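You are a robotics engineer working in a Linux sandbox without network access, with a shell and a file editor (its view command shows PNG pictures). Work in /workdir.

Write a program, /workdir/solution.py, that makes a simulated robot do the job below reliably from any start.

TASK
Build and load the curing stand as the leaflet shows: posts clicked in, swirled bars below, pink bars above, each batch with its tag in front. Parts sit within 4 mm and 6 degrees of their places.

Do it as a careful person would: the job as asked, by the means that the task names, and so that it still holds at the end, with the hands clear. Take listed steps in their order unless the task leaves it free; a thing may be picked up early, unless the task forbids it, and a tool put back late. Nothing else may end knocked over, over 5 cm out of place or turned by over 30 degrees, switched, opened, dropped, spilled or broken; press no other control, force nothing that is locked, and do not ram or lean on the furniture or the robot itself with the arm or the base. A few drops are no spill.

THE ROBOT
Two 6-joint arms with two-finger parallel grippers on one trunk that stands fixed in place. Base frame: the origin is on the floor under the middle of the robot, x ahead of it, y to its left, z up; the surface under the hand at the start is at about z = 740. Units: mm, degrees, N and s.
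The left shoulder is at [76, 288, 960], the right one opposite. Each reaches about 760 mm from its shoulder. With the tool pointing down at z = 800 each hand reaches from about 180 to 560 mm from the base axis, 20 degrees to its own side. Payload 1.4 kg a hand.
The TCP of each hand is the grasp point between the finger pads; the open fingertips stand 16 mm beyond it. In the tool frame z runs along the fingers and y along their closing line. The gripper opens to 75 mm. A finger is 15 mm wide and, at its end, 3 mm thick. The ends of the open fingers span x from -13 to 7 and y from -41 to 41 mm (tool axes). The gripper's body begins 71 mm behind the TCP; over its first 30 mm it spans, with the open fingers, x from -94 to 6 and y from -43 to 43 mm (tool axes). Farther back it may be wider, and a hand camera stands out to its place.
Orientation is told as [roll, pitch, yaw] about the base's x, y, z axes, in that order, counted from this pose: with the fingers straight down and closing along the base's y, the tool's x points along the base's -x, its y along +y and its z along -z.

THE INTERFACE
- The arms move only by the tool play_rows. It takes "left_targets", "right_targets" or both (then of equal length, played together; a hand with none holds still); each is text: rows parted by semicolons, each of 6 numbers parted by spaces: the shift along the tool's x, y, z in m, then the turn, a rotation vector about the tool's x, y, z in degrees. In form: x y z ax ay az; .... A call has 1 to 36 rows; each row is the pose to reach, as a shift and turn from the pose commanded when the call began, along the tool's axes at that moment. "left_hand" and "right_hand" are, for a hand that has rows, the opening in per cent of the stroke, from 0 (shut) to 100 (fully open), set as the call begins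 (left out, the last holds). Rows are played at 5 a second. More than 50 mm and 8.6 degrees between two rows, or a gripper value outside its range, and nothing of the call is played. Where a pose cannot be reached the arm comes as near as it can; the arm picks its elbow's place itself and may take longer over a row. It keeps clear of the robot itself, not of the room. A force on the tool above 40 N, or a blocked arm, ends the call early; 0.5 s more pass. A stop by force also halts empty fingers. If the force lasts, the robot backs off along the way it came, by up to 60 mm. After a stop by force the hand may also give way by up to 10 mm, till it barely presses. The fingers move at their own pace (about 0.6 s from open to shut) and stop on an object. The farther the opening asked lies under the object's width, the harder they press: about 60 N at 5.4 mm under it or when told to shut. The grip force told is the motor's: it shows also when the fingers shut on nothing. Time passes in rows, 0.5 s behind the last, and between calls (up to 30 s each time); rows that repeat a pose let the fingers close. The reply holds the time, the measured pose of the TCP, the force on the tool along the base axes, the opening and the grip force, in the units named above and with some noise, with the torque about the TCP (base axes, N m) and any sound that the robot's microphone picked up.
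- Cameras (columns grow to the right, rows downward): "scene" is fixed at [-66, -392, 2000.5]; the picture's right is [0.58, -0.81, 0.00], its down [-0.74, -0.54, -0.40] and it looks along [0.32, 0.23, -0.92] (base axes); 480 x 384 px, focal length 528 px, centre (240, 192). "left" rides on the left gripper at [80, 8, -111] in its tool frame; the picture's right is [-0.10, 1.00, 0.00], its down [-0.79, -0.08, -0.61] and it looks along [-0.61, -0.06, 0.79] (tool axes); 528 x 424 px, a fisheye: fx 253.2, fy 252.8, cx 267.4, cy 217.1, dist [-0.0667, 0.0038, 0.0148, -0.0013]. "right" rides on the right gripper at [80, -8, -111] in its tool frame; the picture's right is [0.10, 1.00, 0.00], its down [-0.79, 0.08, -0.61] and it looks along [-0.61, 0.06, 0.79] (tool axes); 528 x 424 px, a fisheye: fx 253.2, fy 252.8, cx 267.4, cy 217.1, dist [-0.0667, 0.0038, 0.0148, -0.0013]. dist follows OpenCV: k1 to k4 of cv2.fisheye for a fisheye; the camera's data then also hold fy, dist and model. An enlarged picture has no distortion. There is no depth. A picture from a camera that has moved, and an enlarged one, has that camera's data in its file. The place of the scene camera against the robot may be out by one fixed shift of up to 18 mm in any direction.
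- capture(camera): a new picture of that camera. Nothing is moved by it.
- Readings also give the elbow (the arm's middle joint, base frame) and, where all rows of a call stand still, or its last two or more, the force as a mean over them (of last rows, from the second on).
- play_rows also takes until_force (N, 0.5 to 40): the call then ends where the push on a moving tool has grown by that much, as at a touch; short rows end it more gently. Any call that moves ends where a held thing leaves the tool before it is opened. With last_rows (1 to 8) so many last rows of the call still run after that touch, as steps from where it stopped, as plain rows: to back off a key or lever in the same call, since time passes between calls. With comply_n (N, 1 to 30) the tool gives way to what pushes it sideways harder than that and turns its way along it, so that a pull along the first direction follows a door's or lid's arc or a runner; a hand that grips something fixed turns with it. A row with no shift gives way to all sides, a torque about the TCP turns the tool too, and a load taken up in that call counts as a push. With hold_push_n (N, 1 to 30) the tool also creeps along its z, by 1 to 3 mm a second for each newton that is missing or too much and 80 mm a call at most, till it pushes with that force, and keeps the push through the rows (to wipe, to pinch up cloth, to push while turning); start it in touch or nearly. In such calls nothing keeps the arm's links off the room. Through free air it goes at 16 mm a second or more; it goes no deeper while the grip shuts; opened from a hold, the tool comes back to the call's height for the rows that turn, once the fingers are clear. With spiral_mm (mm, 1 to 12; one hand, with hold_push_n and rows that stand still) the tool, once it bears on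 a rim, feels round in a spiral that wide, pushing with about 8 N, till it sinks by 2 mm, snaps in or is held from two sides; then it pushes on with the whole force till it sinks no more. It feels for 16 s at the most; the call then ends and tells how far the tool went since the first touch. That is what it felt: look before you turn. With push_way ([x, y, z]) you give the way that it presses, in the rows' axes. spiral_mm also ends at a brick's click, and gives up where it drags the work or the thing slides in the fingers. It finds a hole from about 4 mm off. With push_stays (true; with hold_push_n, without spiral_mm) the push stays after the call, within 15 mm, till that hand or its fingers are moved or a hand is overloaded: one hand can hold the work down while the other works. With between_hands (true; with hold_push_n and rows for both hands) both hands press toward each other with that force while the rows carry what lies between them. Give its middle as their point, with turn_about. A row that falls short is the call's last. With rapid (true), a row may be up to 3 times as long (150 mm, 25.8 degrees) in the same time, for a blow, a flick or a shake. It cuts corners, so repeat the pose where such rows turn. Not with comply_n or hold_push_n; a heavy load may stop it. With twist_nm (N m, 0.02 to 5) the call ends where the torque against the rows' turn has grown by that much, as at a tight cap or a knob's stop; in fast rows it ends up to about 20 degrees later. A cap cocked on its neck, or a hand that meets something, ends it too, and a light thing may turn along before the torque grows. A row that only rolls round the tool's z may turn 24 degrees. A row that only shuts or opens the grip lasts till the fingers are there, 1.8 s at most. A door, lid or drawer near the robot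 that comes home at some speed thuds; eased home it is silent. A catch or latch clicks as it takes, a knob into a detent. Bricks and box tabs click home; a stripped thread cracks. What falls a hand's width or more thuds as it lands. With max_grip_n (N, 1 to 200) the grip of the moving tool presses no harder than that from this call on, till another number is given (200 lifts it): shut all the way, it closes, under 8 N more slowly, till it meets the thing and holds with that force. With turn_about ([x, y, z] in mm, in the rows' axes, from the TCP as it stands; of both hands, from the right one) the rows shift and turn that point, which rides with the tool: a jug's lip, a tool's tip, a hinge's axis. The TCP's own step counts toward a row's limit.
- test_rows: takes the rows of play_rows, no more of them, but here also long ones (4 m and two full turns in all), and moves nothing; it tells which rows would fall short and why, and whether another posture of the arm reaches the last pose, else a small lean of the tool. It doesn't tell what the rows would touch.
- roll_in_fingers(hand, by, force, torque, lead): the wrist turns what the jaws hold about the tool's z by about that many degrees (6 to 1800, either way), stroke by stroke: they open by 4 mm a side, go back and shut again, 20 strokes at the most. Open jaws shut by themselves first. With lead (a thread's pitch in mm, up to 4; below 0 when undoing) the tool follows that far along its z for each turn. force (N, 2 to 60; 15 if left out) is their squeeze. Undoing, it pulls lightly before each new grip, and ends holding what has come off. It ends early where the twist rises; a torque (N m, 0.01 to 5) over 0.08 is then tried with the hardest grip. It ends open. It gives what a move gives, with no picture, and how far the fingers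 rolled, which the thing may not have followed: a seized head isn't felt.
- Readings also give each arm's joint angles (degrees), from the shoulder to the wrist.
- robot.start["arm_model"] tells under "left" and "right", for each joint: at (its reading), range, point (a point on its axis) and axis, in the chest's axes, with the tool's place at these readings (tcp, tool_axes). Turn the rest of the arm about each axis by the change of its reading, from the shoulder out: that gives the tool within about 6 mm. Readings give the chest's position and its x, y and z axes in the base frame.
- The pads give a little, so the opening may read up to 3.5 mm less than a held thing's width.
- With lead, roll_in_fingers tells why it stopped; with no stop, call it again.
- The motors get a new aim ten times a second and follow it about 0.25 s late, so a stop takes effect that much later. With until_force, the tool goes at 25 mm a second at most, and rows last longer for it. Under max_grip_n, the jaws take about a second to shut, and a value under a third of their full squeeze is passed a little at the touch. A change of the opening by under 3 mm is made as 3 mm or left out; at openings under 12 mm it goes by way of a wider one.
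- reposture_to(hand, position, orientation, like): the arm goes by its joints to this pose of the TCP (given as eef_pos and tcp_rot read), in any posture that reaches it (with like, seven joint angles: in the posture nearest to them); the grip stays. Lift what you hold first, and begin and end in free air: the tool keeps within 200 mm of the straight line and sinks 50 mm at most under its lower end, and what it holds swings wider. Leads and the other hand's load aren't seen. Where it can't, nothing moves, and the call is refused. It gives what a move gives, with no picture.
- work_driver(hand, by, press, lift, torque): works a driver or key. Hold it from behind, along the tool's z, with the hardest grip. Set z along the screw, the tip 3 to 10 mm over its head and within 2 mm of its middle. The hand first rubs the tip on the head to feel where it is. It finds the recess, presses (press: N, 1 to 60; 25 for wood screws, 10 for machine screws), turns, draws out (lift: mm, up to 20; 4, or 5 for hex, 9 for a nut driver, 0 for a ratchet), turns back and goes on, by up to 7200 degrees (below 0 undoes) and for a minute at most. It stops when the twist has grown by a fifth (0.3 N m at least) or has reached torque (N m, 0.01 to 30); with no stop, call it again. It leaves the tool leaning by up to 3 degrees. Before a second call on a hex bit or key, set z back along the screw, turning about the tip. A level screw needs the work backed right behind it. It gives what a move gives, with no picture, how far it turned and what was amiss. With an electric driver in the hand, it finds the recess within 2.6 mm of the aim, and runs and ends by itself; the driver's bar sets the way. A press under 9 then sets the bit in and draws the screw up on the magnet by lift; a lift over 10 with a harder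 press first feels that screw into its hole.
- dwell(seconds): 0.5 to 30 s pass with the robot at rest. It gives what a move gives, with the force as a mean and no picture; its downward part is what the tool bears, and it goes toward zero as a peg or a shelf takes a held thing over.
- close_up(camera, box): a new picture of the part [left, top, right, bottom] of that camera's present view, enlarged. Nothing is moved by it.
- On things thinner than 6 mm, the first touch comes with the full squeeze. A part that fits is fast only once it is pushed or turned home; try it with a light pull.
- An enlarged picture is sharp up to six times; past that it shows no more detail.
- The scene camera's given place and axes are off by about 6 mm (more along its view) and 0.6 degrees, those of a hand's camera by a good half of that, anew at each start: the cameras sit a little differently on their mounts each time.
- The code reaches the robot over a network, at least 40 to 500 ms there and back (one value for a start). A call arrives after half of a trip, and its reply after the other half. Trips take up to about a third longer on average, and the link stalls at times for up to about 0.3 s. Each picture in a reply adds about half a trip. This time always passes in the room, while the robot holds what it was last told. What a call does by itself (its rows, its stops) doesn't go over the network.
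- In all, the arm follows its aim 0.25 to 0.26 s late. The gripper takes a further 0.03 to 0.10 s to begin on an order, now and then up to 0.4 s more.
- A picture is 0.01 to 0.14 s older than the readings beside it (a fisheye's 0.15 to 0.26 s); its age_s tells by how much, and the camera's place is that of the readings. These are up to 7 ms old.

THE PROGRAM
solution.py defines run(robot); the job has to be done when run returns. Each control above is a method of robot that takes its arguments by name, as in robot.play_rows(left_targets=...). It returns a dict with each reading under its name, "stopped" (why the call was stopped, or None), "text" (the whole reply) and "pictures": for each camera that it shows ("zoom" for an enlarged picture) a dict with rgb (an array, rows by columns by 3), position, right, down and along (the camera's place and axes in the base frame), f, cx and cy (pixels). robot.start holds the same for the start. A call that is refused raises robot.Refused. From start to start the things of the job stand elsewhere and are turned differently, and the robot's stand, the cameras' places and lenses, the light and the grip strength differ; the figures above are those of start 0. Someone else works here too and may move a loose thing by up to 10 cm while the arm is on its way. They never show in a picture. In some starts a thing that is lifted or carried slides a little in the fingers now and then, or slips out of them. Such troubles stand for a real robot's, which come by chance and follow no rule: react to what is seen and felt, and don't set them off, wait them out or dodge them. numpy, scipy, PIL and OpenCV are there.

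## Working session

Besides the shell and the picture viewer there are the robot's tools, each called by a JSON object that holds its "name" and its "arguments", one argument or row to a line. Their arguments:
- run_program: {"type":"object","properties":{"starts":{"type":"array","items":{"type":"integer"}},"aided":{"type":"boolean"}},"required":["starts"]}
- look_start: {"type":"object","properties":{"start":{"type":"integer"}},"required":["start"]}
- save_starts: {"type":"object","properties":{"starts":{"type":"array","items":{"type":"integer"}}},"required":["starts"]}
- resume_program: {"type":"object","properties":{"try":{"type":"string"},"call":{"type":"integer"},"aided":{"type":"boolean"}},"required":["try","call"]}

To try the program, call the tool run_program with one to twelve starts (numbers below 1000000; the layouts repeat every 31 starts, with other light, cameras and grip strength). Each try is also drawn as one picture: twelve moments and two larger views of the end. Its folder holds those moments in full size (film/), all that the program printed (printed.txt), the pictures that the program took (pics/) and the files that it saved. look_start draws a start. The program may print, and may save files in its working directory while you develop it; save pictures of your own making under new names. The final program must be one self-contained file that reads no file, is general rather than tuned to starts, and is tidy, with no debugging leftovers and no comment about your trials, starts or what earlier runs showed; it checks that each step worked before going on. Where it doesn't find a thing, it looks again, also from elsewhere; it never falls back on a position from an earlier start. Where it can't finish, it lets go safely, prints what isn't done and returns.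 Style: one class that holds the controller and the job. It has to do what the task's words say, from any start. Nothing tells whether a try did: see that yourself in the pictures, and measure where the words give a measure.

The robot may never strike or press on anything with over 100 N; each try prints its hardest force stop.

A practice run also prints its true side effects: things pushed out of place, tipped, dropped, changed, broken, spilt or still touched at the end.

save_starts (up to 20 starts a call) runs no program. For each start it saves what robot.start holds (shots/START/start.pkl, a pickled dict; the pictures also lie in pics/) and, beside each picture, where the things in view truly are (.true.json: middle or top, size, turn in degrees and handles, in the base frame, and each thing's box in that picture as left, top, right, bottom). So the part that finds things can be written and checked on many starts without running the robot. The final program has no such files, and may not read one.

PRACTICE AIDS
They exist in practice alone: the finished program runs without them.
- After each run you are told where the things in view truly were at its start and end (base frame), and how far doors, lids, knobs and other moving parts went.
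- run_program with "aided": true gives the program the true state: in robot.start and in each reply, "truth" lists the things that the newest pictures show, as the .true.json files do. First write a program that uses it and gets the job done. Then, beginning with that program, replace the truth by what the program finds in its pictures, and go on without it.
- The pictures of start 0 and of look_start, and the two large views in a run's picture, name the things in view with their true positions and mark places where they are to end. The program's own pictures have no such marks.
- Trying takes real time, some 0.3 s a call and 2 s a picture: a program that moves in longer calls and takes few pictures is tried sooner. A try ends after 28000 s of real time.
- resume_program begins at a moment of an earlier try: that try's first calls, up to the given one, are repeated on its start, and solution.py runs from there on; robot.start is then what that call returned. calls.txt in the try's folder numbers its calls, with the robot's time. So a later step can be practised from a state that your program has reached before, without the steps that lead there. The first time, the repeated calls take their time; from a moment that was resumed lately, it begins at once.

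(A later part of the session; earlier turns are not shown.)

```bash
cd /workdir && head -c 29000 parts/f_job.py
```

```text
    # ------------------------------------------------------------ planning a transfer

    def grasps(self, part, goal, awkward):
        """Ways to hold a part, the likeliest first; awkward ones (1 or 2) are off its middle, by the fingertips or steep.

        Each gives the hand, the part's turn at the pick and at the goal (it looks the same either way),
        the tool's pose in the part's frame, and how far the tool leans sideways at the pick."""
        def grasp(tilt, shift=(0, 0, 0), yaw=0):
            R = tool_turn(yaw, tilt)
            return pose(np.array([0, 0, part.style.height]) + shift - R @ PAD, R)

        def bearing(hand, T):
            return np.degrees(np.arctan2(*(T[:3, 3] - shoulder(hand))[1::-1])) - heading(T)

        hands = sorted(SIDE, key=lambda hand: -SIDE[hand] * (part.T[1, 3] + goal[1, 3]))
        if part.kind == 'post':
            swings = (0, 25, -25, 50, -50)
            return [(hand, bearing(hand, part.T) + a, bearing(hand, goal) + b, grasp(tilt), 0)
                    for tilt, hand, b, a in product((43, 50) if awkward else (15, 22, 29, 36), hands, swings, swings)]
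        if part.kind == 'green shelf':
            return [(hand, 0, 0, grasp(tilt, (0, 48 * SIDE[hand] if awkward else 0, 0)), 0)
                    for tilt, hand in product((10, 5, 15, 0, 20, -5), hands)]
        if part.style is FACE_STYLE:
            return [(hand, 0, 0, grasp(tilt, (0, -15, 0), 90), -lean) for lean, tilt, hand in
                    product((15, 18) if awkward else (0, 3, 6, 9, 12), (35, 40, 10, 0) if awkward == 2 else (25, 20, 30), hands)]
        if 'tag' in part.kind:
            return [(hand, 0, 0, grasp(tilt), lean) for lean, tilt, hand in
                    product((3, -3, 9, -9) if awkward else (0, 6, -6), (20, 25, 15, 30, 35, 40), hands)]
        shifts = ((0, 0, 9), (-20, 0, 9), (20, 0, 9)) if awkward else ((0, 0, 0),)
        leans = (17, -17, 21, -21) if awkward == 2 else (0, 7, -7, 14, -14)
        return [(hand, flip, 0, grasp(tilt, shift), lean) for lean, shift, tilt, hand, flip in
                product(leans, shifts, (10, 20, 0, 28, -10, 35), hands, (0, 180))]

    def suits(self, plan, spare):
        """Whether the arm reaches both ends of a plan, and the fingers fit there, with that much to spare."""
        hand, style = plan.hand, plan.part.style
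        pick, place = plan.part.T @ plan.taking, plan.base.T @ plan.seat @ plan.grasp
        entry = plan.base.T @ self.mouth(plan.part.kind, plan.seat) @ plan.grasp
        if not all(self.reaches(hand, tool, margin + spare) for tool, margin in (
                (pick, 2), (place, 4), (entry, 3), (raised(pick, style.clear), -1), (raised(entry, 15), 1))):
            return False
        itself, points = solids([(plan.part.T, BOXES[plan.part.kind])]), hand_points(plan.opening)
        tips = points[points[:, 2] > 12] if plan.brushing else points
        return (all(gap(apply(raised(pick, z), tips), itself) >= min(2.2 + spare / 3, 3.8, style.room) for z in (0, 10, 20))
                and all(self.clearance(hand, raised(T, z), hand_points(opening), plan.others, max(spare - style.room, 0)) >= min(spare, style.room)
                        for T, opening in ((pick, plan.opening), (place, style.width + 8), (entry, style.width)) for z in (0, 15, 30)))

    def plan(self, parts, base, *seats):
        """A way to bring one of the parts to one of the seats on the base, with room to spare if there is any; else None."""
        demands = (8, 0), (5, 0), (2.5, 0), (4, 1), (2, 1), (2, 2), (0.5, 0), (0.5, 1), (0.5, 2)
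        for (spare, awkward), part, seat in product(demands, parts, seats):
            style, others, brushing = part.style, self.obstacles(part), awkward == 2 and 'bar' in part.kind
            for hand, turn, end_turn, grasp, lean in self.grasps(part, base.T @ seat, awkward):
                pad = apply(grasp, PAD)
                pivot = pad - (0, 0, 14 * brushing)
                leaning = nudged(pose(pivot), np.r_[0, 0, 0, lean * np.cross(grasp[:3, 1], [0, 0, 1])]) @ pose(-pivot)
                plan = Bag(hand=hand, part=part, base=base, seat=seat @ pose(R=rz(end_turn)), turn=pose(R=rz(turn)), grasp=grasp,
                           taking=pose(R=rz(turn)) @ leaning @ grasp, spare=spare, others=others, brushing=brushing)
                ends = part.T @ plan.taking, base.T @ plan.seat @ grasp
                if any(joint_margin(joints(hand, T)) < -12 for T in ends) or any(np.allclose(plan.taking, T) for T in part.failed):
                    continue
                for plan.opening in style.width + np.array([16, 13, 10, 8, 20]):
                    if self.suits(plan, spare):
                        if self.route(hand, *(raised(T, style.depth + 10) for T in ends), self.loaded_hand(part, inv(grasp)), others):
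                            self.note('plan', part.kind, part.number, hand, 'turn', turn, end_turn, 'tilt', np.degrees(np.arcsin(grasp[:3, 2] @ np.cross(grasp[:3, 1], [0, 0, 1]))), 'lean', lean, 'at', pad, 'open', plan.opening, 'spare', spare)
                            return plan
                        break
        return None

    # ------------------------------------------------------------ taking and setting parts

    def follow(self, view, part):
        """Refits a part that stands where it was last seen; False if it is not there."""
        if part.number < len(self.marks):
            return view.support.get(part.kind, 0) > 0.7
        fits = []
        for wide in (1, 3):
            T, support = self.fit([view], part, part.T, part.style.spread * wide)
            self.note('follow', part.kind, part.number, offset(part.T, T), support)
            fits.append((support - 0.02 * (wide - 1), T))
            if support > 0.8:
                break
        support, T = max(fits, key=lambda fit: fit[0])
        if support > PROOF[part.kind]:
            self.set_at(part, part.base, T)
        return support > PROOF[part.kind]

    def approach(self, plan):
        """Looks at the part from just above it; False if the plan no longer suits what is seen."""
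        hand, part, style = plan.hand, plan.part, plan.part.style
        self.travel(hand, raised(part.T @ plan.taking, style.clear), plan.opening)
        view = self.look(hand)
        if not self.follow(view, part):
            raise Trouble('the %s is not where it was' % part.kind, part)
        for other in self.parts:
            if other is not part and other.T is not None and other.base is self.table and np.linalg.norm(offset(other.T, part.T)[:3]) < 90:
                self.follow(view, other)
        plan.others = self.obstacles(part)
        return np.linalg.norm(offset(view.tool, raised(part.T @ plan.taking, style.clear))[:3]) < 12 and self.suits(plan, 0.6 * min(plan.spare, 5))

    def check_grip(self, view, part):
        """Refits the held part: as a rule it has hardly moved; else it has slid down, or else it has turned."""
        play, start, best = part.style.play, view.tool @ part.grip, 0.5
        wide = np.maximum(3 * play, (4, 0, 0, 0, 6, 0))
        for slide, spread, enough in ((0, play, 1), (6, play, 0.88), (12, play, 0.88), (0, wide, 0.6), (10, wide, 0.6)):
            if best < enough:
                T, support = self.fit([view], part, raised(start, -slide), spread, apply(view.tool, PAD))
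                if support > best + 0.07:
                    self.note('grip', part.kind, offset(start, T), support)
                    part.grip, best = inv(view.tool) @ T, support

    def sight(self, view, part, base):
        """Measures the held part and its base in one view; gives the base's pose as the tool's readings would have it."""
        view.tool = self.true_pose(part.hand)
        self.check_grip(view, part)
        under = base.T if base is self.table else self.fit([view], base, base.T, (1.5, 1.5, 2, 0.3, 0.3, 0.3))[0]
        if part.style.narrow:
            close, play = self.enlarged(view, self.foot(part)), part.style.play.clip(0, (0.3, 0.3, 0.3, 0.3, 1, 0.3))
            T = self.fit([close], part, view.tool @ part.grip, play, apply(view.tool, PAD))[0]
            if base is not self.table:
                under = self.fit([close], base, under, (0.3, 0.3, 0.03, 0.01, 0.01, 0.02))[0]
            self.note('close', offset(view.tool @ part.grip, T), offset(base.T, under)[:3])
            self.zoomed(close, part, T, base, under)
            part.grip = inv(view.tool) @ T
        return under

    def zoomed(self, *a):
        pass

    def foot(self, part):
        return apply(self.true_pose(part.hand) @ part.grip, (0, 0, -part.style.foot))

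    def take(self, plan):
        hand, part, style, aside = plan.hand, plan.part, plan.part.style, np.zeros(3)

        def pick(height=0.0):
            return raised(part.T @ plan.taking, height)

        for _ in range(3):
            self.trim(hand, pose(aside) @ pick(style.clear), 1.5 * GRASP_SLACK)
            self.glide(hand, [raised(self.true_pose(hand), pick()[2, 3] - self.true_pose(hand)[2, 3])], 15)
            miss, across = offset(pick(), self.true_pose(hand)), unit(pick()[:3, 1] * [1, 1, 0])
            if miss[2] < 9:
                break
            self.note('BLOCKED', miss)
            aside = across * np.clip((aside - 0.6 * miss[:3]) @ across, -3, 3)
            self.glide(hand, [pose(aside) @ pick(style.clear)], 15)
        else:
            part.failed.append(plan.taking)
            raise Trouble('the fingers do not pass the %s' % part.kind, part)
        self.trim(hand, pick(), GRASP_SLACK, pulses=5)
        self.note('at grasp', offset(pick(), self.true_pose(hand)))
        step = offset(inv(plan.taking) @ plan.turn, inv(self.true_pose(hand)) @ part.T @ plan.turn) * [1, 0, 1, 0, 1, 0]
        self.set_fingers(hand, 0, style.force)
        self.note('closed', self.opening(hand), self.reply[hand + '_grip_force'])
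        if 'bar' in part.kind and part.base is self.table and 1 < self.opening(hand) - style.width < 8:
            self.draw_out(plan)
        if not 0.5 * style.width < self.opening(hand) < style.width + (1 if 'bar' in part.kind else 2):
            part.failed.append(plan.taking)
            self.set_fingers(hand, plan.opening)
            self.glide(hand, [pick(style.clear)], 15)
            raise Trouble('the fingers missed the %s' % part.kind, part)
        plan.source, from_table = pick(), part.base is self.table
        part.hand, part.grip, part.base, part.done = hand, nudged(inv(plan.grasp), step), None, False
        if part.kind == 'swirled bar':
            view = self.look(hand)
            if from_table:
                self.find_foot(view, part)
            self.learn_stripes(view, part)
        self.glide(hand, [raised(plan.source, style.depth + 10)], 8)

    def draw_out(self, plan):
        """Shifts a bar that leaning fingers pinch askew away from the trunk, to where it can be taken squarely."""
        hand, bar, start = plan.hand, plan.part, self.true_pose(plan.hand)
        carried = np.r_[self.loaded_hand(bar, inv(start) @ bar.T), hand_points(plan.opening)]
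        far = next((x for x in (30, 22, 15, 10) if gap(apply(pose((x, 0, 8)) @ start, carried), plan.others) > 4), 0)
        self.glide(hand, [pose(step) @ start for step in ((0, 0, 3), (far, 0, 3), (far, 0, 0))], 8)
        self.set_at(bar, self.table, pose((far, 0, 0)) @ bar.T)
        self.note('drawn', far, self.opening(hand))

    def hover(self, part, mouth):
        """The tool's pose from which the shoulder alone would swing the held part down to a pose."""
        return self.swung(part.hand, mouth @ inv(part.grip), HOVER)

    @staticmethod
    def mouth(kind, seat):
        """Where a part enters its seat; a post leans, so that the hole's rim guides the edge of its peg."""
        style = STYLES[kind]
        if kind == 'post':
            return seat @ pose((-POST_SHORT, 0, 0), ry(POST_LEAN)) @ pose((0, 0, style.foot))
        return pose((BAR_AHEAD * ('bar' in kind), 0, style.depth)) @ seat

    def line_up(self, part, base, mouth, slack):
        """Steers the held part, by sight, over the mouth of its seat."""
        hand = part.hand
        for k in range(6):
            view = self.look(hand)
            if base is not self.table and view.support.get(base.kind, 0) < 0.5:
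                raise Trouble('the %s is not where it was' % base.kind, base)
            hover = self.hover(part, self.sight(view, part, base) @ mouth)
            tip = apply(part.grip, (0, 0, -part.style.foot))
            miss = self.misses(hand, self.read_pose(hand, hover), tip, True)[0]
            self.note('miss', miss)
            if k and (np.abs(miss) < 1.3 * slack).all():
                return
            if np.linalg.norm(miss * [1, 1, 0.5, 2, 2, 2]) > 12:
                self.travel(hand, raised(hover, 6))
            else:
                self.trim(hand, hover, slack, tip, True)

    def miss(self, part, T):
        """How far the held part is from a pose by the readings."""
        return offset(T, self.true_pose(part.hand) @ part.grip)

    def land(self, part, base, mouth):
        """Swings the lined-up part down and says whether it has entered.

        Resting on the rim it is at a known height, which shows how far its distance from the camera was misjudged."""
        hand, before = part.hand, np.inf
        for _ in range(3):
            self.swing(hand, min(-7 - self.miss(part, base.T @ mouth)[2], -5))
            view = self.capture(hand)
            under = self.sight(view, part, base)
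            miss = self.miss(part, under @ mouth)
            flex = miss[2] - self.miss(part, base.T @ mouth)[2]
            self.note('in', self.miss(part, base.T @ mouth), 'seen', miss, self.reply[hand + '_wrist_force'])
            if miss[2] < -3:
                return np.abs(miss[3:5]).max() < 5 and np.abs(miss[:2]).max() < (3 if part.style.narrow else 6)
            if flex > (0.8 if part.style.narrow else 1.6) or before - 0.7 < miss[2] < 1:
                ray = self.foot(part) - (view.tool @ view.mount)[:3, 3]
                if part.style.narrow and miss[2] < 7:
                    part.grip = inv(view.tool) @ pose(-ray * miss[2] / ray[2]) @ view.tool @ part.grip
                break
            before = miss[2]
        return False

    def feel_in(self, post, place):
        """Lands the leaning post, slides it on till its peg catches in the hole and rights it; says whether it has sunk in."""
        hand = post.hand
        for _ in range(3):
            height = self.foot(post)[2] - place[2, 3]
            if height < 0.3:
                break
            self.swing(hand, -4 - height)
        q, start, ahead = self.angles(hand), self.foot(post), place[:3, 0]
        way = unit(ahead @ self.misses(hand, self.reading(hand), apply(post.grip, (0, 0, -PEG_DOWN)), False)[1][:3, 3:5])
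        leads = [friction(q) * np.r_[0, 1, 0, way + 1.2 * rock * way[::-1] * [1, -1], 0] for rock in (0, 1, 1, -1, -1, 0)]
        for force in (1.0, 1.5, 2.0, 2.5, 3.0):
            self.play(hand, [self.aim_for(hand, q, lead, force * ahead - [0, 0, 3]) for lead in leads])
            self.note('slid', force, apply(inv(place), start), (self.foot(post) - start) @ place[:3, :3])
            if (self.foot(post) - start) @ ahead > 2.5:
                break
        upright = pose(self.foot(post) + [0, 0, PEG_DOWN - 3], place[:3, :3])
        self.glide(hand, [upright @ inv(post.grip)], 2.5, push=0.5 * ahead - [0, 0, 5])
        miss = self.miss(post, self.sight(self.capture(hand), post, self.bottom) @ inv(self.bottom.T) @ place)
        self.note('in', self.miss(post, place), 'seen', miss, self.reply[hand + '_wrist_force'])
        return miss[2] < PEG_DOWN - 4 and np.linalg.norm(miss[:2]) < 5

    def click_home(self, post, place):
        """Presses a post that stands in its hole, ever harder, till it clicks."""
        hand = post.hand
        self.glide(hand, [place @ inv(post.grip)], 6)
        self.note('down', self.miss(post, place), self.reply[hand + '_wrist_force'])
        q, force = self.angles(hand), 0
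        for more in (10, 17, 21, 25, 29, 33):
            pressed = self.press(hand, q, np.r_[np.linspace(force, more, 4)[1:], more, more])
            force, clicked = more, 'snap' in self.reply['text']
            self.note('press', force, self.miss(post, place), self.reply[hand + '_wrist_force'], clicked)
            if clicked or not pressed:
                break
        if pressed:
            self.press(hand, self.angles(hand), np.linspace(force, 0, 6)[1:])
        return clicked

    def put(self, part, base, seat):
        """Lands the held part lightly on its seat, time and again and ever farther from the middle, until it goes in."""
        hand, style, mouth = part.hand, part.style, self.mouth(part.kind, seat)
        self.travel(hand, raised(self.hover(part, base.T @ mouth), 6))
        for aside in SEARCH * style.stride:
            self.line_up(part, base, pose((*aside, 0)) @ mouth, style.slack)
            if part.kind == 'post':
                if self.feel_in(part, base.T @ seat) and self.click_home(part, base.T @ seat):
                    return
            elif self.land(part, base, mouth) and self.lower(part, base, seat):
                return
            height = self.miss(part, base.T @ mouth)[2]
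            if height < -4 or part.kind == 'post':
                self.glide(hand, [raised(self.true_pose(hand), HOVER + 4 - height)], 10)
            else:
                self.swing(hand, max(HOVER + 2 - height, 5))
        raise Trouble('the %s does not go in' % part.kind)

    def stand(self, tag, seat):
        """Sets a tag down between the barely open fingers, and rights it with them till it is seen to stand by itself."""
        hand = tag.hand
        self.travel(hand, raised(self.table.T @ seat, 16) @ inv(tag.grip))
        for height in (8, 1.5):
            self.look(hand)
            self.trim(hand, raised(self.table.T @ seat, height) @ inv(tag.grip), np.array([4, 4, 1.5, 0.7, 0.7, 3]), pulses=6)
        self.note('stand', self.miss(tag, self.table.T @ seat), self.reply[hand + '_wrist_force'])
        for _ in range(6):
            self.set_fingers(hand, CAGE)
            self.play(hand, [self.aim[hand]] * 3)
            view = self.capture(hand)
            close = self.enlarged(view, self.foot(tag))
            T, support = self.fit([close], tag, view.tool @ tag.grip, (1, 1, 1.5, 0.5, 2, 0.5), self.foot(tag))
            self.note('cage', self.opening(hand), offset(view.tool @ tag.grip, T), np.degrees(T[2, 0]), support)
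            if support > 0.7 and abs(T[2, 0]) < np.radians(1.3):
                return
            self.set_fingers(hand, 0)
        raise Trouble('the %s does not stand' % tag.kind)

    def lower(self, part, base, seat):
        """Lowers a part that has entered its seat and says whether it has reached the bottom."""
        hand = part.hand
        for beyond in (2, 7):
            self.glide(hand, [raised(base.T @ seat, -beyond) @ inv(part.grip)], 6)
            self.note('down', self.miss(part, base.T @ seat), self.reply[hand + '_wrist_force'])
            if self.miss(part, base.T @ seat)[2] < 1.5:
                break
        miss = self.miss(part, self.sight(self.capture(hand), part, base) @ seat)
        self.note('seen', miss)
        return self.sits(part.kind, miss)

    @staticmethod
    def sits(kind, miss):
        """Whether a part that misses its seat by so much is down in it at every corner."""
        rise = miss[2] + np.radians(np.abs(miss[3:5])) @ BOXES[kind][:, 1, 1::-1].max(0)
        return -3.5 < miss[2] and rise < 3.5 and np.linalg.norm(miss[:2]) < 4 and np.abs(miss[3:]).max() < 5

    def let_go(self, part, base, seat):
        """Opens the fingers, draws back and sees whether the part sits in its place."""
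        hand, style = part.hand, part.style
        if base is self.table:
            T = inv(base.T) @ self.true_pose(hand) @ part.grip
            seat = pose((*T[:2, 3], seat[2, 3]), rz(heading(T)))
        part.hand = part.stripes = None
        self.set_in(part, base, seat)
        self.set_fingers(hand, style.width + (22 if base is self.table else 9))
        if part is self.green:
            self.doubt(part, 5 * LYING, afresh=True)
        self.doubt(self.bottom, LYING)
        self.glide(hand, [raised(self.true_pose(hand), style.clear)], 12)
        view = self.look(hand)
        if part.kind != 'post':
            self.check_seat(view, part)
        part.done = base is not self.table

    def check_seat(self, view, part):
        """Raises Trouble unless the part is seen in its seat; another pose has to fit clearly better to be believed."""
        fits = [self.fit([view], part, part.T, spread) for spread in ((1, 1, 0.5, 0.5, 1, 1), (2, 2, 4, 4, 4, 3))]
        T, support = max(fits, key=lambda fit: fit[1] + 0.2 * self.sits(part.kind, offset(part.T, fit[0])))
        self.note('result', part.kind, offset(part.T, T), support)
        if support < PROOF[part.kind] - 0.1:
            raise Trouble('the %s is not seen in its place' % part.kind, part)
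        if not self.sits(part.kind, offset(part.T, T)):
            self.set_at(part, part.base, T)
            raise Trouble('the %s sits badly' % part.kind)

    def transfer(self, planner):
        """Carries out what the planner proposes, asking it anew where a close look shows things otherwise."""
        if not self.held(self.task.hand):
            for k in range(5):
                plan = planner()
                if plan is None:
                    raise Trouble('no arm reaches')
                self.task = plan
                if k == 0:
                    self.checkpoint(plan.part.kind.replace(' ', '_'))
                if self.approach(plan):
                    break
            self.take(plan)
        part, base, seat = self.task.part, self.task.base, self.task.seat
        if base is self.table:
            self.stand(part, seat)
        else:
            self.put(part, base, seat)
        self.let_go(part, base, seat)

    # ------------------------------------------------------------ the leaflet's steps

    def next_bar(self, shelf, kind):
        """Fills the pockets from the far end; a pocket beyond the first arm's reach is served by way of a nearer one."""
        seats, bars = [pose((0, y, POCKET_FLOOR + BAR[2])) for y in POCKETS], self.of_kind(kind)
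        loose = sorted((bar for bar in bars if not bar.done), key=lambda bar: (bar.base is not shelf, bar.T[0, 3]))
        filled = {np.abs(POCKETS - bar.seat[1, 3]).argmin(): bar for bar in bars if bar.done}
        side = 1 if kind == BATCH['left'] else -1
        empty = sorted((k for k in range(6) if k not in filled), key=lambda k: side * k)
        passing = [bar for k, bar in filled.items() if side * k > side * empty[0]]
        plan = self.plan(passing + loose, shelf, seats[empty[0]])
        for k in empty[1:]:
            plan = plan or self.plan(loose, shelf, seats[k])
        return plan

    def next_post(self):
        posts = self.of_kind('post')
        x, y = HOLES[sum(post.done for post in posts)]
        loose = sorted((post for post in posts if not post.done), key=lambda post: (post.base is self.rack, -y * post.T[1, 3]))
        return self.plan(loose, self.bottom, pose((x, y, SHELF_TOP)))

    def aside(self, tag):
        """A plan to stand a tag on the table: where the swirled bars were, or else beyond the pink ones."""
        def spots(xs, ys, yaws):
            return [pose((x, self.bottom.T[1, 3] + y, TABLE + TAG[2]), rz(yaw)) for y, x, yaw in product(ys, xs, yaws)]

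        obstacles, room = self.obstacles(tag), lattice((-25, -35, 0), (25, 35, 30), 10)
        beyond = sorted(spots(range(355, 480, 20), range(-380, -345, 5), (-90,)), key=lambda T: -gap(apply(T, room), obstacles, 40.0))
        return self.plan([tag], self.table, *(inv(self.table.T) @ T for T in spots((325,), (245,), (0,)) + beyond[:3]))

    def fill(self, kind, planner, finished=lambda part: part.done):
        troubles = 0
        while not all(finished(part) for part in self.parts if part.kind == kind):
            try:
                self.transfer(planner)
            except Trouble as trouble:
                self.note('TROUBLE', trouble)
                self.checkpoint('trouble')
                troubles += 1
                if troubles > 7:
                    raise
                self.recover(trouble.missing)

    def recover(self, missing):
        """Draws the working hand up, and looks for what has gone missing."""
        hand = self.task.hand
        self.glide(hand, [raised(self.true_pose(hand), np.clip(960 - self.true_pose(hand)[2, 3], 0, 45))], 12)
        if missing is None:
            self.look(hand)
        elif missing.number < len(self.marks):
            self.refind_mark(missing, hand)
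        else:
            self.refind_part(missing, hand)

    def give_up(self):
        """Sets what is held down where it came from, and takes the hands away."""
        hand, part = self.task.hand, self.held(self.task.hand)
        if part:
            with suppress(Trouble):
                self.travel(hand, raised(self.task.source, part.style.depth + 10))
                self.glide(hand, [self.task.source], 8)
            part.hand = None
            self.set_fingers(hand, part.style.width + 12)
            self.glide(hand, [raised(self.true_pose(hand), part.style.clear)], 12)
        self.rest()

    def rest(self):
        for hand in SIDE:
            self.travel(hand, REST[hand])

    def checkpoint(self, name):
        pass

    def build(self):
        bottom, green, slot = self.bottom, self.green, pose((SLOT_X, 0, SLOT_FLOOR + TAG[2]))
        swirl_tag, rose_tag = self.of_kind('swirl tag'), self.of_kind('rose tag')
        self.fill('swirled bar', lambda: self.next_bar(bottom, 'swirled bar'))
        self.fill('swirl tag', lambda: self.plan(swirl_tag, bottom, slot))
        # The built stand bars the way to the rack, so the rose tag waits on the table for its turn.
        rose_tag[0].style = FACE_STYLE
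        self.fill('rose tag', lambda: self.aside(rose_tag[0]), lambda tag: tag.base is self.table)
        rose_tag[0].style = TAG_STYLE
        self.fill('post', self.next_post)
        self.fill('green shelf', lambda: self.plan([green], bottom, pose((0, 0, SHELF_TOP + POST_BODY))))
        self.fill('pink bar', lambda: self.next_bar(green, 'pink bar'))
        self.fill('rose tag', lambda: self.plan(rose_tag, green, slot))
        self.rest()

    def work(self):
        try:
            self.survey()
            self.build()
        except (Trouble, self.robot.Refused) as trouble:
            self.note('GIVEUP', trouble)
            undone = Counter(PARTS) - Counter(part.kind for part in self.parts if part.done)
            print('Stopped because %s. Not in place: %s.' % (trouble, ', '.join('%s (%d)' % item for item in undone.items()) or 'nothing'))
            with suppress(Trouble, self.robot.Refused):
                self.give_up()
        else:
            print('The stand is built and loaded.')


def run(robot):
    Job(robot).work()
```

```bash
cd /workdir && tail -c +29001 parts/f_job.py; cat dev.py whole.py lg.sh mkres.sh st.py
```

```text
"""development wrapper: logs, overlays, checkpoints"""
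import pickle,glob,time,os,traceback
import numpy as np
np.set_printoptions(precision=2,suppress=True,linewidth=220)
import core
from core import *
LOG=open('log.txt','w')
class Proxy:
    def __init__(s,r): s._r=r; s.n=0; s.start=r.start; s.Refused=r.Refused; s.truth=None
    def __getattr__(s,k):
        f=getattr(s._r,k)
        def g(**kw):
            s.n+=1; r=f(**kw)
            if 'truth' in r: s.truth=r['truth']
            return r
        return g
def fmt(x):
    if isinstance(x,dict): return ' '.join(f'{k[0]}{fmt(v)}' for k,v in x.items())
    if isinstance(x,(float,np.floating)): return '%.2f'%x
    if isinstance(x,(np.ndarray,list,tuple)):
        try: return '['+' '.join('%.1f'%v if abs(v)>=3 else '%.2f'%v for v in np.ravel(x))+']'
        except Exception: return str(x)
    return str(x)
def draw(j,v,sc=2,extra=()):
    im=np.clip(v.image[:,:,::-1],0,255).astype(np.uint8); im=cv2.resize(im,None,fx=sc,fy=sc,interpolation=cv2.INTER_CUBIC)
    for p,T in [(p,j.pose_in(v,p)) for p in j.parts if p.T is not None]+list(extra):
        rows=j.showing(v,p,T)
        if not len(rows): continue
        w=borne_out(j.scan(v,rows,T,2)[0])
        for u,ww in zip(pixels_of(v,apply(T,rows[:,:3])),w):
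            x,y=((u+.5)*sc).astype(int); im[max(y-1,0):y+1,max(x-1,0):x+1]=(255,0,0) if ww>.4 else (0,0,255)
    return im
class Dev(Job):
    def __init__(s,robot):
        s.pend=None; s.rec=[]
        super().__init__(Proxy(robot))
    def note(s,*w): print(s.robot.n,'%.0f'%s.reply['t'],*[fmt(x) for x in w],file=LOG,flush=True)
    def flush(s):
        if s.pend is not None:
            v,n=s.pend; s.pend=None
            cv2.imwrite('o%04d.jpg'%n,draw(s,v))
            rec=dict(vars(v)); rec['lens']={k:x for k,x in v.lens.items() if k!='rgb'}; rec['image']=np.clip(v.image,0,255).astype(np.uint8)
            pickle.dump((rec,s.snapshot()),open('v%04d.pkl'%n,'wb'))
    def view_from(s,h,pic):
        s.flush(); v=super().view_from(h,pic); s.pend=(v,s.robot.n); return v
    def play(s,*a,**k):
        s.flush(); return super().play(*a,**k)
    def register(s,v,g=None):
        pre=s.true_pose(v.hand,v.read); super().register(v,g); s.note('look',v.hand,v.tool[:3,3],'jump',offset(pre,v.tool),v.support)
    def snapshot(s):
        d={k:v for k,v in vars(s).items() if k not in('robot','pend','rec')}; d['reply']={k:v for k,v in s.reply.items() if k!='pictures'}; return d
    def checkpoint(s,name):
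        s.flush(); pickle.dump(s.snapshot(),open('ck%04d_%s.pkl'%(s.robot.n,name),'wb')); s.note('CHECKPOINT',name)
    @classmethod
    def restore(cls,robot,path):
        s=cls.__new__(cls); vars(s).update(pickle.load(open(path,'rb'))); s.pend=None; s.robot=Proxy(robot); s.defaults(); s.robot.n=int(os.path.basename(path)[2:6]); return s
    def zoomed(s,v,part,T,base,under):
        im=np.clip(v.image[:,:,::-1],0,255).astype(np.uint8).copy()
        for p,X in ((part,T),(base,under))[:2-(base is s.table)]:
            rows=s.showing(v,p,X)
            if len(rows):
                for u,w in zip(pixels_of(v,apply(X,rows[:,:3])),borne_out(s.scan(v,rows,X,2)[0])): im[int(u[1]+.5),int(u[0]+.5)]=(255,255,0) if w>.4 else (0,0,255)
        cv2.imwrite('z%04d.png'%s.robot.n,im)
        rec=dict(vars(v)); rec['lens']={k:x for k,x in v.lens.items() if k!='rgb'}; rec['image']=np.clip(v.image,0,255).astype(np.uint8); rec['partT']=T; rec['under']=under
        pickle.dump((rec,s.snapshot()),open('v%04d.pkl'%s.robot.n,'wb'))
    def pulsed(s,h,q,step,pulse): s.note('  pulse',step,s.angles(h)-q)
    def defaults(s):
        for p in s.parts: vars(p).setdefault('failed',[])
        for k,v in dict(aim_doubt={hand: 4*LOST_AIM for hand in SIDE},stickiness={hand: np.array([0.15, 0.05, 0, 0, 0, 0]) for hand in SIDE}).items():
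            if not hasattr(s,k): setattr(s,k,v)
def guarded(j,f):
    try: f()
    except Exception: traceback.print_exc(file=LOG); LOG.flush(); print(traceback.format_exc().split('\n')[-2][-150:])
    j.flush(); j.checkpoint('end')
import sys; sys.path.insert(0,'/workdir')
from dev import *
def run(robot):
    j=Dev(robot); guarded(j,j.work)
#!/bin/sh
# lg.sh run [from] [to] : compact log
awk -v a=${2:-0} -v b=${3:-99999} '($1~/^[0-9]+$/) && $1>=a && $1<=b' $1/log.txt | grep -v -E "${X:- glide | pulse | look |CHECKPOINT}" | sed -e 's/\([ [-]\)0\.\([0-9]\)/\1.\2/g' | cut -c1-${W:-200}
#!/bin/sh
# mkres.sh CKPATH 'python statement using j' : writes a resume wrapper as solution.py
cat > solution.py <<EOF
import sys; sys.path.insert(0,'/workdir')
from dev import *
def run(robot):
    j=Dev.restore(robot,'/workdir/runs/$1.pkl')
    def go():
        $2
    guarded(j,go)
EOF
"""one line per transfer; -k regex filters on the part"""
import sys,re,os
K=os.environ.get('K','.')
for run in sys.argv[1:]:
    print(run); cur=None
    def out():
        if cur and (re.search(K,cur['what']) or cur['x']): print(' %s %s t%d L%d p%d | in %s | dn %s%s | res %s %s'%(cur['n'],cur['what'],cur['t1']-cur['t0'],cur['looks'],cur['p'],' '.join(cur['in']),' '.join(cur['down']),cur['press'],cur['res'],' '.join(cur['x'])))
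    for l in open(run+'/log.txt'):
        w=l.split()
        if len(w)<3 or not w[0].isdigit(): continue
        v=[[float(x) for x in m.split()] for m in re.findall(r'\[([-\d. ]+)\]',l)]
        if w[2]=='plan':
            out(); i=w.index('turn'); cur=dict(n=w[0],what='%s%s%s t%.0f'%(w[3][:4]+(w[4][0] if not w[4].isdigit() else ''),w[i-2],w[i-1][0].upper(),float(w[i+4])),t0=int(w[1]),t1=0,looks=0,p=0,res='',x=[],down=[],press=''); cur['in']=[]
        if not cur:
            if w[2]=='TROUBLE': print(' ',l.strip())
            continue
        cur['t1']=int(w[1])
        if w[2]=='look': cur['looks']+=1
        if w[2]=='pulse': cur['p']+=1
        if w[2]=='in': cur['in'].append('%.1f,%.1f,%.0f'%tuple(v[1][:3]))
        if w[2]=='down': cur['down'].append('%.0f'%v[0][2])
        if w[2]=='press' and w[-1]=='True': cur['press']+=' snap%s'%w[3]
        if w[2]=='result': cur['res']='%.0f,%.0f,%.0f %s'%(*v[0][:3],w[-1])
        if w[2] in('STOP','SHORT','TROUBLE') and 'snap' not in l: cur['x'].append(' '.join(w[2:11]) if w[2]!='SHORT' else w[2])
    out()
```

```bash
cd /workdir && ls runs | tail -25 && cat ed.py ld.py stress.py
```

```text
039_start93
039_start94
039_start95
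039_start96
039_start97
039_start98
039_start99
040_start95
041_start124
041_start126
041_start128
041_start129
041_start130
041_start131
041_start132
042_start10
042_start11
042_start12
042_start13
042_start14
042_start15
042_start16
042_start17
042_start18
042_start19
def sub(path,a,b,cnt=1):
    path='/workdir/parts/'+path
    s=open(path).read(); assert s.count(a)>=1,(path,a); open(path,'w').write(s.replace(a,b) if cnt==0 else s.replace(a,b,cnt))
def between(path,a,b,new):
    path='/workdir/parts/'+path
    s=open(path).read(); i=s.index(a); k=s.index(b,i) if b else len(s); open(path,'w').write(s[:i]+new+s[k:])
A,B,C,D,E,F='a_geometry.py b_models.py c_seeing.py d_moving.py e_job.py f_job.py'.split()
import sys,pickle; sys.path.insert(0,'/workdir')
import numpy as np,cv2,core
from core import *
np.set_printoptions(precision=2,suppress=True,linewidth=200)
def load(run,n):
    rec,snap=pickle.load(open('/workdir/runs/%s/v%04d.pkl'%(run,int(n)),'rb')); v=Bag(**rec); v.image=v.image.astype(np.float32)
    j=Job.__new__(Job); vars(j).update(snap); return j,v
import sys; sys.path.insert(0,'/workdir')
from dev import *
class X(Dev):
    def tr(s,name):
        t=[x for x in (s.robot.truth or []) if 'tag' in x['name']]
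        p=s.of_kind('rose tag')[0]; T=s.true_pose(p.hand)@p.grip if p.hand else p.T
        if t:
            x=min(t,key=lambda x:np.linalg.norm(np.array(x['centre'])-T[:3,3]))
            s.note('TRUTH',name,x['centre'],'tilt',x['tilt'],x['foot_top_z'],'believed',T[:3,3],'pitch',np.degrees(np.arcsin(T[2,0])),'roll',np.degrees(np.arcsin(T[2,1])))
    def stand(s,part,seat):
        super().stand(part,seat); s.tr('held')
    def let_go(s,part,base,seat):
        try: super().let_go(part,base,seat)
        finally:
            if base is s.table: s.tr('free')
    def fool(s,part,step):
        s.note('FOOL',part.kind,part.number,step)
        if part.number<3: part.T=nudged(part.T,np.array(step,float))
        else: s.set_at(part,part.base,nudged(part.T,np.array(step,float)))
    def build(s):
        bottom, green, slot = s.bottom, s.green, pose((SLOT_X, 0, SLOT_FLOOR + TAG[2]))
        swirl_tag, rose_tag = s.of_kind('swirl tag'), s.of_kind('rose tag')
        s.fill('swirled bar', lambda: s.next_bar(bottom, 'swirled bar'))
        s.fill('swirl tag', lambda: s.plan(swirl_tag, bottom, slot))
        tag=rose_tag[0]; tag.style=FACE_STYLE
        s.fill('rose tag', lambda: s.aside(tag), lambda tag: tag.base is s.table)
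        tag.style=TAG_STYLE
        s.fill('post', s.next_post)
        s.fool(green,(10,-55 if green.T[1,3]>0 else 55,0,0,0,8))
        s.fill('green shelf', lambda: s.plan([green], bottom, pose((0, 0, SHELF_TOP + POST_BODY))))
        s.fill('pink bar', lambda: s.next_bar(green, 'pink bar'), lambda p: sum(b.done for b in s.of_kind('pink bar'))>=5)
        b=[b for b in s.of_kind('pink bar') if not b.done][0]
        s.fool(b,(-70 if b.T[0,3]>350 else 70,-10,0,0,0,-15))
        s.fill('pink bar', lambda: s.next_bar(green, 'pink bar'))
        s.fool(tag,(40,20,0,0,0,10))
        s.fill('rose tag', lambda: s.plan(rose_tag, green, slot))
        s.rest()
def run(robot):
    j=X(robot); guarded(j,j.work)
```

View /workdir/start0/pics/000_scene.png

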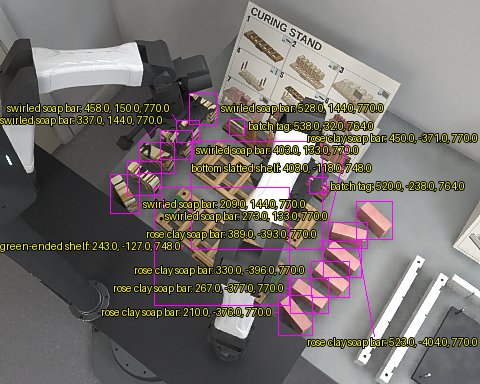

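```bash
cd /workdir && X=' glide | pulse | look |CHECKPOINT| close | grip ' W=190 sh lg.sh runs/042_start10 190 420 | head -90; grep -c . runs/042_start10/log.txt; grep -E 'TROUBLE|plan swirl tag| down | seen ' runs/042_start10/log.txt | awk '$1>190 && $1<2620' | grep -v ' in ' | cut -c1-150
```

```text
190 334 in [-1.84 1.52 -7.2 .43 .73 .08] seen [-1.89 1.25 -6.2 .45 .60 .11] [-5.1 3.7 .50]
191 336 down [1.00 -1.32 2.12 .03 -.16 -.10] [7.6 -5.5 -1.00]
192 338 down [1.41 -.11 .63 -.17 .05 .17] [-1.00 .60 5.7]
193 338 seen [1.38 -.09 2.13 .01 -.12 .07]
196 343 result swirled bar [.98 -.24 .42 .05 -.58 -.09] .91
196 343 plan swirl tag 19 left turn 0 0 tilt 20.00 lean -6 at [.00 .00 13.0] open 63 spare 8
198 346 follow swirl tag 19 [-.13 -.28 .06 -.02 .37 -.48] .97
198 346 trim left .7z [-.21 .24 1.99 -.03 .10 .24] st [.13 .22 -.38 .24 -.04 .25]
203 354 trim left 1.4y* 1.9y* 2.0x* 1.6x .7z [-.65 .26 1.38 .33 .21 -.11] st [.16 .22 -.08 .19 .07 .18]
203 354 at grasp [-.63 .26 1.44 .33 .21 -.12]
204 356 closed 50.50 11.90
208 365 miss [-3.3 -2.29 .93 -1.50 1.48 -.12]
216 375 trim left 11.1x* 9.0x* 3.1x 2.9x 5.9y 3.4y 1.3y 1.3y .4p [.48 .17 -.16 -.28 .61 .04] st [.06 .24 -.14 .08 -.03 .24]
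218 375 miss [1.73 1.46 1.03 .26 -.60 .23]
219 377 trim left 5.8x .9x [.13 -.00 -.85 .12 .10 -.09] st [.06 .24 -.14 .08 -.03 .24]
221 377 miss [.18 .02 .90 -.36 -.36 .10]
224 380 in [-1.90 .82 -2.99 .92 2.96 -.03] seen [-1.28 .71 -1.82 .83 3.1 .03] [-3.4 3.8 3.8]
227 382 miss [1.89 -.56 1.33 -.44 .72 -.17]
231 388 trim left 6.3x 3.4y 2.3x 1.6x .9y [-.90 .60 -1.91 .53 -1.02 -.30] st [.06 .24 -.14 .16 -.02 .14]
233 388 miss [-.01 -.37 .73 -.57 1.17 .21]
236 390 in [-.84 .70 -3.6 1.00 1.26 -.19] seen [.13 .76 -2.58 .96 1.44 -.15] [-4.2 5.5 3.0]
239 393 miss [.22 -.65 .20 -.46 2.91 .02]
259 418 trim left 1.9p* 4.4y 4.6x 6.5y* 8.5y* 1.6x 1.2x 2.1y 1.4x 1.2x 1.3x 1.1y 1.3y 2.3y 1.3y 1.6y 2.0x 1.0y 3.3y 2.6y [.50 -.77 .81 -.19 -.11 -.05] st [-.01 .11 -.17 -.05 -.07 .17]
261 418 miss [.10 1.17 -1.87 .57 .47 .12]
262 420 trim left 3.3y .7z [.28 -.51 1.72 -.38 -.57 -.06] st [-.01 .11 -.17 -.05 -.08 .17]
264 420 miss [-.04 .16 -1.84 .48 .52 .17]
267 423 in [-.61 1.28 -5.6 .15 -.69 -.31] seen [-.31 .87 -4.8 .11 -.60 -.32] [-4.7 5.3 1.20]
268 425 down [-.48 -.42 5.0 -.14 -.19 -.17] [-8.5 9.5 4.7]
269 427 down [-.57 -.29 4.0 -.04 -.18 -.24] [-.70 -1.50 7.9]
271 427 seen [-.16 -.67 5.8 .32 -.43 -.28]
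274 430 miss [3.4 -3.0 -4.2 -.39 -.17 .17]
282 440 trim left 11.4x* 3.3y 2.0y 2.9x 2.4y 2.7y 1.8x 1.9x .7y [-.19 .03 .28 .20 -.23 -.13] st [-.01 .16 -.17 .16 -.09 .17]
284 440 miss [-.06 -.14 -1.24 -.10 .29 .10]
287 443 in [.68 .08 .10 .09 -.16 -.02] seen [1.02 -.34 1.19 -.01 -.20 -.09] [-3.1 4.8 3.9]
290 445 miss [-2.73 .24 -.21 .04 -.24 .10]
296 453 trim left 9.1x* 5.1y 4.6y 4.5x 2.0x 2.5x .9x [.95 -.18 1.83 -.71 .34 .19] st [.04 .06 -.27 .25 -.14 .17]
298 453 miss [-.39 -.14 -2.67 .78 -.32 -.17]
301 456 in [-.75 .64 -1.45 -.48 1.20 .00] seen [-.36 .32 -.37 -.56 1.18 .06] [-6.3 7.5 4.6]
304 458 miss [.27 .47 -2.66 .91 -.10 -.04]
312 469 trim left 1.3y* 3.7y 1.8y 2.8y 1.8y 1.7y 2.6y 1.2y .9x [.26 -.06 .45 -.14 -.20 -.02] st [.12 .05 -.30 .29 -.16 .17]
314 469 miss [-1.84 -.98 -.87 .20 .27 -.20]
317 474 trim left 6.1x 3.2x 2.9x .8x [.69 .21 .74 -.59 .43 .18] st [.12 .05 -.30 .26 -.10 .17]
319 474 miss [.95 .06 -.81 .57 -.45 -.01]
321 477 trim left 3.2x 1.1x .9y [.25 .24 1.13 -.48 .26 .04] st [.12 .05 -.30 .34 -.07 .17]
323 477 miss [.40 -.12 -.89 .52 -.28 -.05]
329 485 trim left 1.3x 4.2x 5.7y 4.5x 3.4y 2.4y .6y [.31 -.05 .90 -.72 .28 .09] st [.12 .05 -.30 .08 -.09 .17]
331 485 miss [.10 .51 -1.19 .76 -.22 -.03]
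336 492 trim left 1.5y 1.2x 1.6y 1.3y 1.9x .6z [.54 -.12 1.39 -.76 .32 .03] st [.12 .05 -.30 .07 -.01 .17]
338 492 miss [.32 .65 -1.49 .88 -.28 .05]
351 509 trim left 1.8y 1.1y 1.4x 6.0y 1.4x 2.8y 2.7x 1.3x 2.5y 2.6x 3.6x 2.9x 1.4x .8z [.34 -.57 2.09 -.50 -.12 -.13] st [.12 .05 -.30 -.08 .01 .17]
354 511 in [-.54 1.06 -2.25 -.11 .79 -.11] seen [.30 1.11 -1.15 -.24 .85 -.06] [-5.5 5.0 3.0]
357 513 miss [.36 -1.17 -1.63 .86 .39 .15]
363 521 trim left 3.3y 3.7x 1.9x 1.6x 1.6x 1.5x .8r [.01 .18 1.18 -1.15 -.29 -.14] st [.12 .05 -.30 -.19 .11 .17]
365 521 miss [.28 .09 -2.12 1.18 .29 .21]
368 524 in [-1.05 -.34 -1.18 -.98 -.21 -.48] seen [-.20 -.35 .23 -1.05 -.23 -.40] [-3.0 4.5 4.2]
371 526 miss [-.25 .43 4.9 .66 .41 .61]
387 547 trim left 2.0z* 3.2x 2.2y 1.5x 2.0y 2.4x 5.6y 4.7y 2.4x 3.6x 1.8x 1.2y 2.4y 2.0y 3.0x 2.4y .6r [.22 -.08 1.32 -.86 -.11 -.17] st [.12 .06 -.40 -.04 -.05 .17]
389 547 miss [1.19 .76 -2.31 1.17 -.60 .24]
392 551 trim left 4.0x 1.4x 3.9x* .6y [-.03 .24 .32 -.20 -.19 .05] st [.10 .13 -.31 -.10 -.12 .15]
394 551 miss [-.95 -.54 -.07 .45 .26 -.06]
403 563 trim left 3.2x 2.7x 1.2y 2.4x 2.5x 1.8y 2.2x 2.1y 1.4y .5x [.20 .20 .35 -.64 -.06 .00] st [.10 .13 -.31 .03 -.10 .15]
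405 563 miss [.17 .09 -.38 .71 -.01 .07]
408 565 in [.04 -.65 .32 -.80 .12 -.07] seen [.48 -.89 1.37 -.79 .07 -.09] [-3.9 5.9 4.0]
411 568 miss [-1.85 1.54 -2.00 .99 -.49 .15]
414 572 trim left 6.2x 3.7x 4.0x .5p [.87 -.04 1.22 -.61 .80 -.22] st [.10 .13 -.31 .21 -.00 .15]
416 572 miss [-.68 -.04 -1.87 .70 -.72 .13]
4195
191 336 down [1.00 -1.32 2.12 0.03 -0.16 -0.10] [7.6 -5.5 -1.00]
192 338 down [1.41 -0.11 0.63 -0.17 0.05 0.17] [-1.00 0.60 5.7]
193 338 seen [1.38 -0.09 2.13 0.01 -0.12 0.07]
196 343 plan swirl tag 19 left turn 0 0 tilt 20.00 lean -6 at [0.00 0.00 13.0] open 63 spare 8
268 425 down [-0.48 -0.42 5.0 -0.14 -0.19 -0.17] [-8.5 9.5 4.7]
269 427 down [-0.57 -0.29 4.0 -0.04 -0.18 -0.24] [-0.70 -1.50 7.9]
271 427 seen [-0.16 -0.67 5.8 0.32 -0.43 -0.28]
523 680 TROUBLE the swirl tag does not go in
896 1044 TROUBLE the swirl tag does not go in
1201 1337 TROUBLE the swirl tag does not go in
1508 1647 TROUBLE the swirl tag does not go in
1895 2032 TROUBLE the swirl tag does not go in
2139 2270 TROUBLE the swirl tag does not go in
2375 2499 TROUBLE the swirl tag does not go in
2608 2725 down [0.69 0.05 -2.40 0.47 0.28 0.02] [4.4 -9.2 -1.50]
2610 2725 seen [-1.08 -0.63 -2.89 0.78 0.84 -0.08]
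```

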